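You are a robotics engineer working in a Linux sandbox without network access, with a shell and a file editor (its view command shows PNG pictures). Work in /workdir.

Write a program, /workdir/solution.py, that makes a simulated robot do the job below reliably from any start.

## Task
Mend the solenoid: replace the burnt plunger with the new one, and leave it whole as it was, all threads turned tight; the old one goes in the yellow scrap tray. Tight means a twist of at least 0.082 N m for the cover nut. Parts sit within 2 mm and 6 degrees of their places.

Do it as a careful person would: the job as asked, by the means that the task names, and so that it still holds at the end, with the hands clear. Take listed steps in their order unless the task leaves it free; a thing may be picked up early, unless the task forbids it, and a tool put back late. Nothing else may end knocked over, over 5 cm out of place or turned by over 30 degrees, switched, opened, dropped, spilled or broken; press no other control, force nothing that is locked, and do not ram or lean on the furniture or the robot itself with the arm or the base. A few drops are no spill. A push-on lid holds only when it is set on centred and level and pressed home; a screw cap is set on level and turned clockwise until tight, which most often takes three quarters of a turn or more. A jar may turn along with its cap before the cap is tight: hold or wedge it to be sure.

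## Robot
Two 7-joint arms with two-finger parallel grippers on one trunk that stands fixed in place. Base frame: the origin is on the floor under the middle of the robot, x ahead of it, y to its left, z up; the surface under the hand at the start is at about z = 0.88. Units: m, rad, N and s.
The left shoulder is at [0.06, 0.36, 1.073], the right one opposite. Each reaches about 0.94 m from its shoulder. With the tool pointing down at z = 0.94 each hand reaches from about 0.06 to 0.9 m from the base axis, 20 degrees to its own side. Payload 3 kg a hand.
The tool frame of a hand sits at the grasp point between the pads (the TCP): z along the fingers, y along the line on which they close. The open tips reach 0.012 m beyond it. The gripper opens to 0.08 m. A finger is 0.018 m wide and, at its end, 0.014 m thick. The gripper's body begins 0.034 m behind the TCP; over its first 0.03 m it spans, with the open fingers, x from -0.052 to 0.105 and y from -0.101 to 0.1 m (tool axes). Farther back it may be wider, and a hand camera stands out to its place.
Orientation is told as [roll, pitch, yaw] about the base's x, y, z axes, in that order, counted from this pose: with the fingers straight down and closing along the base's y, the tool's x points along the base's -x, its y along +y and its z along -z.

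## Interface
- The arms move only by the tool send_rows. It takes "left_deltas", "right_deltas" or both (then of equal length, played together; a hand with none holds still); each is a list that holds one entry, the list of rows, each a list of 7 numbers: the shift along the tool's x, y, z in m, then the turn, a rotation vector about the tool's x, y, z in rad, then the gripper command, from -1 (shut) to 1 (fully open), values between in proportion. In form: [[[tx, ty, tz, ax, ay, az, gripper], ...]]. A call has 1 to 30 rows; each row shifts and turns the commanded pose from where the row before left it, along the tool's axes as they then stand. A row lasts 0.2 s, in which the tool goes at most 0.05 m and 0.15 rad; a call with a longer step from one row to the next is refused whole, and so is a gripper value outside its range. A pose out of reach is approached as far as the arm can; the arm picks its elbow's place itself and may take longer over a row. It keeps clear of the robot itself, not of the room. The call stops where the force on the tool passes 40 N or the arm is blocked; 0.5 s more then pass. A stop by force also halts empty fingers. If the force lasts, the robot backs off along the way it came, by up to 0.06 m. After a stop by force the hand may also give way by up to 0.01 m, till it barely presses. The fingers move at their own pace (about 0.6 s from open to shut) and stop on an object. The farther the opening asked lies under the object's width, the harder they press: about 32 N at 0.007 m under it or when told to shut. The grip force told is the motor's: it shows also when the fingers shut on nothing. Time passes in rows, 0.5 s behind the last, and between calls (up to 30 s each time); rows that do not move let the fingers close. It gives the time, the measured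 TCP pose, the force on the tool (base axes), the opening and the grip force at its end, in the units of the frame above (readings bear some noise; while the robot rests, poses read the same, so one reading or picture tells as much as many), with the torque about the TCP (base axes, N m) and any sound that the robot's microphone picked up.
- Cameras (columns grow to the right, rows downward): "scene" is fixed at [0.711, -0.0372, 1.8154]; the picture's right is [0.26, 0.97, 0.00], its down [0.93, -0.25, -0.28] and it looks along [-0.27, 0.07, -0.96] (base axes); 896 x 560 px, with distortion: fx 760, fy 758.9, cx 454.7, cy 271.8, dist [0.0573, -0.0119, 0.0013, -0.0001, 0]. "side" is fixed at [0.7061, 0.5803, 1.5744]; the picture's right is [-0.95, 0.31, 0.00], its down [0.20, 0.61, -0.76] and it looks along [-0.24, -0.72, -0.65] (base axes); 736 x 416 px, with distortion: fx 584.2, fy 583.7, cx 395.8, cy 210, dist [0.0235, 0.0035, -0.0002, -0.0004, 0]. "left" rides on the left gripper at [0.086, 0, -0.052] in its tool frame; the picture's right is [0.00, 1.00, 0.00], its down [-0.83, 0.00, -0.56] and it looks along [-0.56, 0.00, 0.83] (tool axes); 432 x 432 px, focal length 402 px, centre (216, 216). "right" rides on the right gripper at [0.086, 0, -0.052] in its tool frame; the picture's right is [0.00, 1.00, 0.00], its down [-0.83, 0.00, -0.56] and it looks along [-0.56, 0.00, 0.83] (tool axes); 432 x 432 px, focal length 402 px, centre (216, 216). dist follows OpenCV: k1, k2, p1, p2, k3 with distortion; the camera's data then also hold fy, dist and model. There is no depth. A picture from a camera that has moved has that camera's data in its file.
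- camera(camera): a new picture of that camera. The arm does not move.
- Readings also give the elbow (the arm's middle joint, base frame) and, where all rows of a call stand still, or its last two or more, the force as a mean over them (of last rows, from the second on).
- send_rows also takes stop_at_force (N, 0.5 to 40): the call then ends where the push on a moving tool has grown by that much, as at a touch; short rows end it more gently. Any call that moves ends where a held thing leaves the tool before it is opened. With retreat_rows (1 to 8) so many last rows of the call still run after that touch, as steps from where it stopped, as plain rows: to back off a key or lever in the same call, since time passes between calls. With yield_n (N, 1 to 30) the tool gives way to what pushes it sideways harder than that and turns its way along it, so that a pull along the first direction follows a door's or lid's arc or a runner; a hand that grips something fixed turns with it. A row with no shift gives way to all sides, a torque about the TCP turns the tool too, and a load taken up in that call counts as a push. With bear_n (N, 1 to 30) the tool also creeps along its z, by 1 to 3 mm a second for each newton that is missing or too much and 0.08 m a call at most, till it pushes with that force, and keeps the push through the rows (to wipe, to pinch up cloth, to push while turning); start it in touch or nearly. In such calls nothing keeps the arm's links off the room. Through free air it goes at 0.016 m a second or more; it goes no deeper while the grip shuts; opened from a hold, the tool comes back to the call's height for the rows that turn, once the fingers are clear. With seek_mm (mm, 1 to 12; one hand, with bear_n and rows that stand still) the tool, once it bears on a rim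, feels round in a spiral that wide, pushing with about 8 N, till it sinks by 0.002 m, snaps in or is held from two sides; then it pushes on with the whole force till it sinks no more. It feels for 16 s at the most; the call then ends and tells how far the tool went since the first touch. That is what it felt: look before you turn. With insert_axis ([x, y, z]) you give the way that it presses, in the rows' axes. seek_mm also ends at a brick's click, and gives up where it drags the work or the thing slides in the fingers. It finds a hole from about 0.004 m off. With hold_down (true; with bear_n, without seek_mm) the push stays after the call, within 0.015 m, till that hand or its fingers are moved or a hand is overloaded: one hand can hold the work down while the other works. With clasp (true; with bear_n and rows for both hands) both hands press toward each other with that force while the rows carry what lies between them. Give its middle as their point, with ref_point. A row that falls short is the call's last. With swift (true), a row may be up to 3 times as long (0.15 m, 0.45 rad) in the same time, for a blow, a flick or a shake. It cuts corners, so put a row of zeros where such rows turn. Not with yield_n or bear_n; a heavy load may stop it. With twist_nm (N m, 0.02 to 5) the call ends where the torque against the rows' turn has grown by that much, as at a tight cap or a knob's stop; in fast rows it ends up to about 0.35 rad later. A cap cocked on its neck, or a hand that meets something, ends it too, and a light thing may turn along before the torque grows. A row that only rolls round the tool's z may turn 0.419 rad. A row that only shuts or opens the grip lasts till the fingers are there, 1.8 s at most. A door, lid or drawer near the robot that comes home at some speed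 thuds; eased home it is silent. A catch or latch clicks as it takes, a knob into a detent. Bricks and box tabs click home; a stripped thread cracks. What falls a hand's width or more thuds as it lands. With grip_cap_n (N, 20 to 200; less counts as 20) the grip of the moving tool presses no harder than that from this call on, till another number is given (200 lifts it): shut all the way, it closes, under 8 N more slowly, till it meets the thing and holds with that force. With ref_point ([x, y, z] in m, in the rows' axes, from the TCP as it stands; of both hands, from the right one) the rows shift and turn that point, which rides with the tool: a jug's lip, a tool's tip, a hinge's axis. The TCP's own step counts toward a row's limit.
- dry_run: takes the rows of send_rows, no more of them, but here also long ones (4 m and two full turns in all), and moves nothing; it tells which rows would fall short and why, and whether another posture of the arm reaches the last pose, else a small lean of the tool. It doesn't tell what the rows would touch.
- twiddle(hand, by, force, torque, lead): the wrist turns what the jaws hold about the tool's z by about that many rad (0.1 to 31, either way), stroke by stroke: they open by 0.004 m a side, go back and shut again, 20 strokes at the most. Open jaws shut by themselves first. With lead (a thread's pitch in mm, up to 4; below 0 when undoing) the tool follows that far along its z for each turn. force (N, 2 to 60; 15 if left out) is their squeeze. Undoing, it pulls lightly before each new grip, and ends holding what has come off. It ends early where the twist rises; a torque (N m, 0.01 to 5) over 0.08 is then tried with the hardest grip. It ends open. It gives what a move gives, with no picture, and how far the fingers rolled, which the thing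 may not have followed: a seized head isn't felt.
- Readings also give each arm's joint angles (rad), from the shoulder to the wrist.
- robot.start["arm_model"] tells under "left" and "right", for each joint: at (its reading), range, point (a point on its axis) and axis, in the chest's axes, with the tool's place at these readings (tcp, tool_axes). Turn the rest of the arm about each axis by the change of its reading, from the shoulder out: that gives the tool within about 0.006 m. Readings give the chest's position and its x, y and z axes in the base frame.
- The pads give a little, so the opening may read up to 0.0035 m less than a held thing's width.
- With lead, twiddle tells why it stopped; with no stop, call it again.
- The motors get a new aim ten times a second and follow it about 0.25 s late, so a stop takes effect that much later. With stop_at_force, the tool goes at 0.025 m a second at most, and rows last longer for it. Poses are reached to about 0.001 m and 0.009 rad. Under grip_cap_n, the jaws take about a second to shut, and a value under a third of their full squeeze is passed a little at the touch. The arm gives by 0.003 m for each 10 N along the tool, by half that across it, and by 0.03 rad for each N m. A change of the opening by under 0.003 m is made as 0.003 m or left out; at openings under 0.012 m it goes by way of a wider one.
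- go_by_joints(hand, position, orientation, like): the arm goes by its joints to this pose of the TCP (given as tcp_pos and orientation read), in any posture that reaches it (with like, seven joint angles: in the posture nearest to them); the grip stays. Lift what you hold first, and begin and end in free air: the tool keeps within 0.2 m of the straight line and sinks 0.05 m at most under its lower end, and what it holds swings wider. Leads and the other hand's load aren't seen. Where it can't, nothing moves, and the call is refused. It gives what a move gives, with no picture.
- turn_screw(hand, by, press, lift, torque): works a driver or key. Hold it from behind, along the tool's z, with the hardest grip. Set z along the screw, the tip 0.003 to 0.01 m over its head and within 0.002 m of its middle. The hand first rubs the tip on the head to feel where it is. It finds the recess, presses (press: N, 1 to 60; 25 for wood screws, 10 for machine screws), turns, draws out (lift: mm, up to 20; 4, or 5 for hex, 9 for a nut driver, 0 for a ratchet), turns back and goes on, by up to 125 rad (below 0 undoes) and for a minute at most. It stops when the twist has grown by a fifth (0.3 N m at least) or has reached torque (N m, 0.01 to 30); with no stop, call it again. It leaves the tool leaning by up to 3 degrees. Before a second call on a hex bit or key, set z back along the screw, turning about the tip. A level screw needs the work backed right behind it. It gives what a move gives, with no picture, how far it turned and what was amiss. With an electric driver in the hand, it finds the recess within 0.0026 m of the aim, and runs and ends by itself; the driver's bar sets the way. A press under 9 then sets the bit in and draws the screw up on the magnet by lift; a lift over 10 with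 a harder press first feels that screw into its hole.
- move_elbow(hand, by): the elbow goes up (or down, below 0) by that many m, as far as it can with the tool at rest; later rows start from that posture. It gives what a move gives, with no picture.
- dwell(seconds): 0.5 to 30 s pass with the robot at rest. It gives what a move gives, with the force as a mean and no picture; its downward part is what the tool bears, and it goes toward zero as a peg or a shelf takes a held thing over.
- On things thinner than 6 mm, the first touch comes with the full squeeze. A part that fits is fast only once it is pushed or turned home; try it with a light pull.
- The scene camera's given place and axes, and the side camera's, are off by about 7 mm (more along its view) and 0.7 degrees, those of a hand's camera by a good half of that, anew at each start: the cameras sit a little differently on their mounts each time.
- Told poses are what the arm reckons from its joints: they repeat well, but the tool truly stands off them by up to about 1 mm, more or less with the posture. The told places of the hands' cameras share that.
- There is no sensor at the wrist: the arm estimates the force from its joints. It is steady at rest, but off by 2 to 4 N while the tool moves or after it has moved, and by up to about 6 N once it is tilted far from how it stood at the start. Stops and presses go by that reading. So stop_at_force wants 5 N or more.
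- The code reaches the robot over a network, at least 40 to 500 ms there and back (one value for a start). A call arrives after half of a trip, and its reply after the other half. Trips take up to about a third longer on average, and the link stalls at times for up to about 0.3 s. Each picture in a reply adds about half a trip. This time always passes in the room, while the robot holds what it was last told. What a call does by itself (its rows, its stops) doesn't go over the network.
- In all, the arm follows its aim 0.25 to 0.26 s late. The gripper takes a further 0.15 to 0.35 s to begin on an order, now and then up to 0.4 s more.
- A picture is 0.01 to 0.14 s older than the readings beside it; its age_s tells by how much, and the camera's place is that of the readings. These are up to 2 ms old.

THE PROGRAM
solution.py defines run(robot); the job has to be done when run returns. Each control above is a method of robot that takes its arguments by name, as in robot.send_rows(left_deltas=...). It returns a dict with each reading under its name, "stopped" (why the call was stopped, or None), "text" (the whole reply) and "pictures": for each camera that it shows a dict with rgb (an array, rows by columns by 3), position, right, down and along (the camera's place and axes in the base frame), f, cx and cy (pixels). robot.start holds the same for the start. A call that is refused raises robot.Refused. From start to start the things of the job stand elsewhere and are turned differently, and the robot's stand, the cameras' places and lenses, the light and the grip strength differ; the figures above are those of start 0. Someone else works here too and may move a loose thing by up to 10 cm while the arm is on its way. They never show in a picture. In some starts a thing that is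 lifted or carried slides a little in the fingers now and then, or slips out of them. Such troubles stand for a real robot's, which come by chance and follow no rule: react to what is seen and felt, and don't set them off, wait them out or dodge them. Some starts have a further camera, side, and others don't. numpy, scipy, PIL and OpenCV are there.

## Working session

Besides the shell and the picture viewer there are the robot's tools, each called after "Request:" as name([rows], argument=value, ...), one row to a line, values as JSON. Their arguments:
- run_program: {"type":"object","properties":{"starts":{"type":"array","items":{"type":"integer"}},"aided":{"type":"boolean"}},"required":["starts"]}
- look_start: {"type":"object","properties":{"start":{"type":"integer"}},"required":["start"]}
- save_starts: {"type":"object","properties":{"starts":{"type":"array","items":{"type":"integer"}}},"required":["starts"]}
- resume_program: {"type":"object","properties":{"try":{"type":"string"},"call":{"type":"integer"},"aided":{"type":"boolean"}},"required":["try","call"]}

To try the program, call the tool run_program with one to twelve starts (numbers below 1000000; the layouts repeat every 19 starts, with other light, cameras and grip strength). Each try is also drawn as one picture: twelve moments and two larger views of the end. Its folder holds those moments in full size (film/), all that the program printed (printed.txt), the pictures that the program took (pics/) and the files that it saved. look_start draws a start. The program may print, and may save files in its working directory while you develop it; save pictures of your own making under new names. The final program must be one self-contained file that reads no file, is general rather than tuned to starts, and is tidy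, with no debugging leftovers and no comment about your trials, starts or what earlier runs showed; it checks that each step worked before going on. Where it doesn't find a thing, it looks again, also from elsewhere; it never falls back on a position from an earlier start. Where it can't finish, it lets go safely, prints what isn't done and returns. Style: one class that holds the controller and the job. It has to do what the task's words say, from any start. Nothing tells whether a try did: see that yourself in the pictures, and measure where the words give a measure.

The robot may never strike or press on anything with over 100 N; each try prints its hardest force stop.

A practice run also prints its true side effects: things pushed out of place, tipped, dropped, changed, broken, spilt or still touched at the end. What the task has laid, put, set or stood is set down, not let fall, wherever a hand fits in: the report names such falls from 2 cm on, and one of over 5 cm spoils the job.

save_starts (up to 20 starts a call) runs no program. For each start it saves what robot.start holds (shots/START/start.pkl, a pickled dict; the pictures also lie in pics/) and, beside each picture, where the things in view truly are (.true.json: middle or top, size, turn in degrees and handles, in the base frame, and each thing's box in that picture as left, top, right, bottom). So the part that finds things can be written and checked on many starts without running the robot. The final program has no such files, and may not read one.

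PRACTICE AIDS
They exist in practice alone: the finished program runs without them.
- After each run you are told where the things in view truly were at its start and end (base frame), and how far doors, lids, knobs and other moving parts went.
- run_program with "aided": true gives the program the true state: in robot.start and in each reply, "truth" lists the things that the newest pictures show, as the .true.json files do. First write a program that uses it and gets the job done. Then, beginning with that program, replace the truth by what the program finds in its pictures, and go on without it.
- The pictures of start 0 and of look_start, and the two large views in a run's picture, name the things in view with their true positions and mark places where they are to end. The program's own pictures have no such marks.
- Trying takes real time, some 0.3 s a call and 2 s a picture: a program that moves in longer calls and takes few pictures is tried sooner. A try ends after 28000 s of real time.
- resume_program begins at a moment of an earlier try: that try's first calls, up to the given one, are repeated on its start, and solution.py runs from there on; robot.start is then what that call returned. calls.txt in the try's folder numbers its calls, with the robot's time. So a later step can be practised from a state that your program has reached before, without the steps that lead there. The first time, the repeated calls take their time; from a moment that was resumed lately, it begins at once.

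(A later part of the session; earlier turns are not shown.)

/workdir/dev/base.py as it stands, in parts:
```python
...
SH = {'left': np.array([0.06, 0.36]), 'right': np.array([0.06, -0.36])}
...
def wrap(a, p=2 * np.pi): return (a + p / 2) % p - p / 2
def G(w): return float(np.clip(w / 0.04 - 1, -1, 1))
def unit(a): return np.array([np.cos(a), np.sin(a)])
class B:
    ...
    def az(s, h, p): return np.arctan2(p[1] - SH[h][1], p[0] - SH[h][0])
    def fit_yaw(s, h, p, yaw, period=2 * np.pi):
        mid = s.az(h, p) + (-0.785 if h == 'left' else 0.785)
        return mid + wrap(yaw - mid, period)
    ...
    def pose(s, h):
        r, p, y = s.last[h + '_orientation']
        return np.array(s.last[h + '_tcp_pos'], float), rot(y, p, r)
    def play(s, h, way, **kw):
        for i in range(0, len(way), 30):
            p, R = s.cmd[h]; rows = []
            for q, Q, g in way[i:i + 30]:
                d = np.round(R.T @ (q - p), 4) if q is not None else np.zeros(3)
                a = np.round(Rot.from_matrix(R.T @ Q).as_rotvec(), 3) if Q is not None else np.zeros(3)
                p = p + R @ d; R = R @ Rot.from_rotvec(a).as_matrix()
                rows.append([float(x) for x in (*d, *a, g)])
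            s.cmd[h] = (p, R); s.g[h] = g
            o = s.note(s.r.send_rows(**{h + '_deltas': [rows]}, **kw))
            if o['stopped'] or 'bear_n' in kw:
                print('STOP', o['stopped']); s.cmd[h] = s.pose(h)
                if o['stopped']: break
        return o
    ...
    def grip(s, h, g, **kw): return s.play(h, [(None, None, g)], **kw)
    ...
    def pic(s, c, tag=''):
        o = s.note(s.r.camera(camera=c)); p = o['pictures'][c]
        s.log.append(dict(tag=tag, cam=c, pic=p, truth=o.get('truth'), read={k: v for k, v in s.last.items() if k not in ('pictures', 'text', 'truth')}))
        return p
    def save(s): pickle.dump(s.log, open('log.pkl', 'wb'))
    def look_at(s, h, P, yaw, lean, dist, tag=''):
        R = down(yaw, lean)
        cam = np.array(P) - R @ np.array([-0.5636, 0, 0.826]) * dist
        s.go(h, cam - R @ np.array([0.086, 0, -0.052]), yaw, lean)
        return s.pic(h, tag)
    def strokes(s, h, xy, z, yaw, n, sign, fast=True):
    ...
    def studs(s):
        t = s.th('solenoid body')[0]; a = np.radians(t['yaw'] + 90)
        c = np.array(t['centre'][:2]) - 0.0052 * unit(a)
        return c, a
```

```bash
cd /workdir
cat > dev/e9.py <<'E'
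NAMES = ('solenoid body', 'new plunger', 'cover seal', 'solenoid cover', 'arc shield', 'burnt plunger', 'yellow scrap tray', 'wooden plunger block', 'cover nut')
class Lost(Exception): pass
class J(B):
    def note(s, o):
        B.note(s, o)
        if not hasattr(s, 'K'): s.K = {}; s.held = None; s.rel = None
        for l in o['text'].split('\n'):
            if 'ound' in l: print('SOUND', o.get('time'), l)
        if o.get('truth'):
            for t in o['truth']:
                if 'tilt' in t and t['name'] != 'cover nut':
                    k = s.K.get(t['name'])
                    if k and t['name'] != s.held and np.linalg.norm(np.array(k['centre']) - t['centre']) > 0.006: print('MOVED', s.last['time'], t['name'], k['centre'], k['yaw'], '->', t['centre'], t['yaw'], t['tilt'])
                    s.K[t['name']] = t
        return o
    def th(s, name): return [s.K[name]] if name != 'cover nut' else B.th(s, name)
    def xy(s, name):
        t = s.K[name]; p = np.array(t['centre'][:2])
        if name == 'solenoid cover': p = p - 0.0070 * unit(np.radians(t['yaw'] + 90))
        return p
    def nut(s, p):
        L = s.th('cover nut')
        return min(L, key=lambda t: np.linalg.norm(t['centre'][:2] - p[:2])) if L else None
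    def check(s, h, tag):
        s.pic(h, tag); p, R = s.pose(h)
        t = s.nut(p) if s.held == 'cover nut' else s.K[s.held]
        if t is not None:
            rel = np.r_[1000 * R.T @ (np.array(t['centre']) - p), t['tilt'], wrap(t['yaw'] - np.degrees(s.yaw[h]), 360)]
            if s.rel is not None and (np.abs(rel - s.rel)[:3].max() > 1.5 or np.abs(rel - s.rel)[3:].max() > 2.5): print('SLID', s.last['time'], s.held, tag, s.rel.round(1), rel.round(1), s.last[h + '_finger_gap'])
            s.rel = rel
        if s.last[h + '_finger_gap'] < 0.004: raise Lost()
    def go(s, h, *a, **kw):
        o = B.go(s, h, *a, **kw)
        if o['stopped'] and 'left the tool' in o['stopped']: raise Lost()
        return o
    def travel(s, h, xy, z, yaw=None, g=None, top=1.03):
        p = s.cmd[h][0]
        if p[2] < top: s.go(h, [p[0], p[1], top], step=0.02)
        s.go(h, [*xy, max(top, z)], yaw, 0.0, g=g)
        if z < top: s.go(h, [*xy, z], step=0.03)
    def pick(s, h, name, xy, z, w, yaw, over=0.03):
        s.travel(h, xy, z + 0.09, yaw, g=G(w)); s.pic(h, 'far ' + name)
        for k in range(3):
            xy = np.array(s.nut(xy)['centre'][:2]) if name == 'cover nut' else s.xy(name)
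            s.go(h, [*xy, max(s.cmd[h][0][2], z + over)]); s.go(h, [*xy, z + over]); s.pic(h, 'over ' + name)
            xy2 = np.array(s.nut(xy)['centre'][:2]) if name == 'cover nut' else s.xy(name)
            if np.linalg.norm(xy - xy2) < 0.002: break
            print('MOVED late', name, xy, xy2); s.go(h, [*xy, z + 0.09])
        o = s.go(h, [*xy, z], step=0.005, stop_at_force=6); s.pic(h, 'at ' + name)
        s.grip(h, -1); s.held = name; s.rel = None; s.check(h, 'gripped ' + name)
    def put(s, h, xy, z, w, yaw=None, top=1.03):
        name = s.held; p = s.cmd[h][0]
        s.go(h, [p[0], p[1], p[2] + 0.025], step=0.005); s.check(h, 'lifted ' + name)
        s.travel(h, xy, z + 0.025, yaw, top=top); s.check(h, 'carried ' + name)
        s.go(h, [*xy, z - 0.008], step=0.005, stop_at_force=5); s.check(h, 'down ' + name); print('put', name, round(s.pose(h)[0][2] - z, 4))
        s.grip(h, G(w)); s.held = None; s.go(h, [*xy, z + 0.04]); s.pic(h, 'left ' + name)
    def insert(s, h, off, z, zover, w, yaw, top=1.03):
        name = s.held; p = s.cmd[h][0]
        s.go(h, [p[0], p[1], p[2] + 0.025], step=0.005); s.check(h, 'lifted ' + name)
        c, a = s.studs(); s.travel(h, c + off(a), top, yaw, top=top); s.check(h, 'carried ' + name)
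        c, a = s.studs(); s.go(h, [*(c + off(a)), top]); s.go(h, [*(c + off(a)), zover]); s.check(h, 'before ' + name)
        s.go(h, [*(c + off(a)), z], step=0.003, stop_at_force=5); s.check(h, 'in ' + name); print('insert', name, s.pose(h)[0][2], z)
        s.held = None
        if w: s.grip(h, G(w)); s.go(h, [*c, 1.02]); s.pic(h, 'placed ' + name)
    def nut_yaw(s, h, n, a):
        yaw = s.fit_yaw(h, n, a + np.pi)
        if abs(yaw - s.az(h, n) + 0.785) > 2.05: yaw = s.fit_yaw(h, n, a)
        return yaw
    def spots(s):
        rots = [t for n, t in s.K.items() if 'rotor' in n or n == 'vice jaw']
        tilt = any(t['name'] == 'vice jaw' and abs(t['axis'][0]) > 0.3 for t in s.r.start['truth']) or any(t['yaw'] == -135 for t in rots)
        e = unit(np.pi / 4) if tilt else np.array([0, 1.0]); d = np.array([e[1], -e[0]])
        job = [np.array(s.K[n]['centre'][:2]) for n in ('solenoid body', 'new plunger', 'yellow scrap tray', 'wooden plunger block') if n in s.K]
        dep = [q @ d for q in job]; c = job[0]
        C = [e * u + d * v for u in np.arange(c @ e - 0.2, c @ e + 0.45, 0.01) for v in np.arange(min(dep), min(max(dep), min(dep) + 0.12) + 0.001, 0.01)]
        C = [q for q in C if np.linalg.norm(q - SH['left']) < 0.76 and np.linalg.norm(q - c) > 0.165 and np.linalg.norm(q - job[1]) > 0.13 and min(np.linalg.norm(q - j) for j in job[2:]) > 0.11]
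        out = []
        for r in (0.025, 0.025, 0.025, 0.06, 0.035):
            D = [q for q in C if all(np.linalg.norm(q - p) > r + rp for p, rp in out)]
            out.append((min(D, key=lambda q: np.linalg.norm(q - c)), r))
        return [p for p, r in out]
def tz(b, h, n=2): return np.mean([b.note(b.r.dwell(seconds=0.5))[h + '_ft_torque'][2] for _ in range(n)])
def job(b):
    h = 'left'
    b.go('right', [0.42, -0.28, 1.22]); b.go(h, [0.40, 0.45, 1.22]); b.pic('scene', 'scene')
    c, a0 = b.studs(); az = b.az(h, c)
    b.look_at(h, [*c, 0.96], az, 0, 0.27, 'calib'); c, a0 = b.studs()
    for y, l, d in ((1.4, 0, 0.15), (0, 0, 0.14), (0, -0.3, 0.17), (-1.5, 0, 0.15), (-3.0, 0, 0.15), (-3.0, 0.3, 0.15)): b.look_at(h, [*c, 0.96], az + y, l, d, 'calib')
    b.go(h, [c[0] - 0.1, c[1], 1.2], 0.0, 0.25)
    for dy in (-0.07, 0.0, 0.07, 0.14, 0.21, 0.28): b.go(h, [c[0] - 0.06, c[1] + dy, 1.22], 0.0, 0.25); b.pic(h, 'survey')
    S = b.spots(); print('spots', np.round(S, 3).tolist())
    for k in range(3):
        c, a0 = b.studs(); a = a0 + k * 2 * np.pi / 3; n = c + 0.0385 * unit(a); yaw = b.nut_yaw(h, n, a)
        b.travel(h, n, 1.03, yaw, g=G(0.019)); b.pic(h, 'far stud')
        c, a0 = b.studs(); a = a0 + k * 2 * np.pi / 3; n = c + 0.0385 * unit(a); yaw = b.nut_yaw(h, n, a)
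        b.go(h, [*n, 1.03], yaw); b.go(h, [*n, 1.0]); b.pic(h, 'over stud')
        z = 0.9755; b.go(h, [*n, z], stop_at_force=8); b.pic(h, 'at stud'); b.grip(h, -1)
        b.go(h, yaw=yaw + np.pi / 6); b.grip(h, G(0.019))
        for j in range(10):
            z = b.strokes(h, n, z, yaw, 12 if j < 3 else 1, 1, fast=False); b.pic(h, 'undo')
            if j >= 3:
                b.grip(h, -1); z0 = b.pose(h)[0][2]; b.go(h, [*n, z + 0.002], hold=2)
                if b.pose(h)[0][2] - z0 > 0.0012: print('free', j, b.last[h + '_grip_force']); break
                b.go(h, [*n, z]); b.grip(h, G(0.019))
        b.held = 'cover nut'; b.rel = None; b.check(h, 'gripped cover nut')
        b.put(h, S[k], 0.8955, 0.022, b.az(h, S[k]))
    c, a0 = b.studs(); yaw = b.fit_yaw(h, c, a0 + np.pi, 2 * np.pi / 3); rel = yaw - a0
    b.pick(h, 'solenoid cover', c, 0.9745, 0.052, yaw); b.put(h, S[3], 0.8975, 0.054)
    b.pick(h, 'arc shield' if 'arc shield' in b.K or b.travel(h, c, 1.05) or b.pic(h) else 0, c, 0.9692, 0.026, yaw); b.put(h, S[4], 0.908, 0.03)
    b.pick(h, 'burnt plunger', c, 0.9692, 0.02, yaw)
    t = b.xy('yellow scrap tray'); t = t + 0.015 * (SH[h] - t) / np.linalg.norm(SH[h] - t)
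    if np.linalg.norm(t - SH[h]) > 0.775: t = SH[h] + (t - SH[h]) * 0.775 / np.linalg.norm(t - SH[h])
    b.put(h, t, 0.9535, 0.024, b.az(h, t), top=1.045)
    p = b.xy('new plunger')
    if np.linalg.norm(p - SH[h]) > 0.77: print('too far'); return
    b.pick(h, 'new plunger', p, 0.945, 0.026, b.az(h, p))
    b.insert(h, lambda a: 0, 0.970, 1.015, 0.02, yaw, top=1.06)
    b.pick(h, 'arc shield', S[4], 0.902, 0.03, yaw); b.insert(h, lambda a: 0, 0.970, 0.995, 0.026, yaw)
    b.pick(h, 'solenoid cover', S[3], 0.8975, 0.054, np.radians(b.K['solenoid cover']['yaw'] + 90) + rel)
    b.insert(h, lambda a: 0, 0.970, 0.997, 0.054, b.studs()[1] + rel)
    for k in range(3):
        b.pick(h, 'cover nut', S[k], 0.8955, 0.022, b.az(h, S[k]))
        c, a0 = b.studs(); a = a0 + k * 2 * np.pi / 3; n = c + 0.0385 * unit(a); yaw = b.nut_yaw(h, n, a)
        b.insert(h, lambda a: 0.0385 * unit(a + k * 2 * np.pi / 3), 0.977, 0.994, 0, yaw + np.pi / 6)
        z = b.pose(h)[0][2]; n = b.cmd[h][0][:2]
        if z > 0.985: print('nut not on'); return
        b.go(h, [*n, z - 0.0005], yaw - np.pi / 6); b.grip(h, G(0.019))
        for j in range(3):
            z = b.strokes(h, n, z, yaw, 11, -1, fast=False); b.pic(h, 'screw')
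            c, a0 = b.studs(); a = a0 + k * 2 * np.pi / 3; yaw = yaw + wrap(a - yaw, np.pi)
        def rel_nut(): b.pic(h, 'tight'); t = b.nut(n); return t['centre'][2], wrap(t['yaw'] - b.K['solenoid body']['yaw'], 360), b.K['solenoid body']['yaw']
        for j in range(14):
            b.go(h, [*n, z], yaw + np.pi / 6); b.grip(h, -1); z -= 0.001 / 6
            if k == 2:
                o = b.note(b.r.twiddle(hand=h, by=np.pi / 3, lead=1.0, torque=0.12, force=30)); b.cmd[h] = b.pose(h); b.yaw[h] += wrap(o[h + '_orientation'][2] - b.yaw[h]); b.g[h] = G(o[h + '_finger_gap'])
                print('tw', j, round(b.yaw[h] - yaw, 2), o['text'].split('chest axes')[1].split('\n')[1:], rel_nut())
                if o['stopped']: break
                continue
            b.go(h, [*n, z], yaw - np.pi / 6, astep=0.1); t1 = tz(b, h); gap = b.last[h + '_finger_gap']; b.grip(h, G(0.019)); t2 = tz(b, h)
            r = rel_nut(); print('st', k, j, round(t1, 3), round(t1 - t2, 3), gap, r)
            if gap > 0.012 or t1 - t2 > 0.1: break
    b.travel(h, c, 1.1, g=1); b.look_at(h, [*c, 0.96], az, 0, 0.18, 'end')
def run(robot):
    b = J(robot)
    try: job(b)
    except Lost:
        h = 'left'; print('LOST', b.last['time'], b.held, b.last['left_tcp_pos']); b.pic(h, 'lost'); p = b.pose(h)[0]
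        b.go(h, [p[0], p[1], 1.1], g=1); b.look_at(h, [p[0], p[1], 0.88], b.yaw[h], 0.2, 0.33, 'lost'); print([t for t in b.T if t['name'] == b.held])
    finally: b.save()
E
sed -i "s/print('STOP', o\['stopped'\]); s.cmd/print('STOP', o['time'], str(o['stopped'])[:90]) if 'as much as' not in str(o['stopped']) else 0; s.cmd/" dev/base.py
cat dev/base.py dev/e9.py > solution.py
```

```text
(no output)
```

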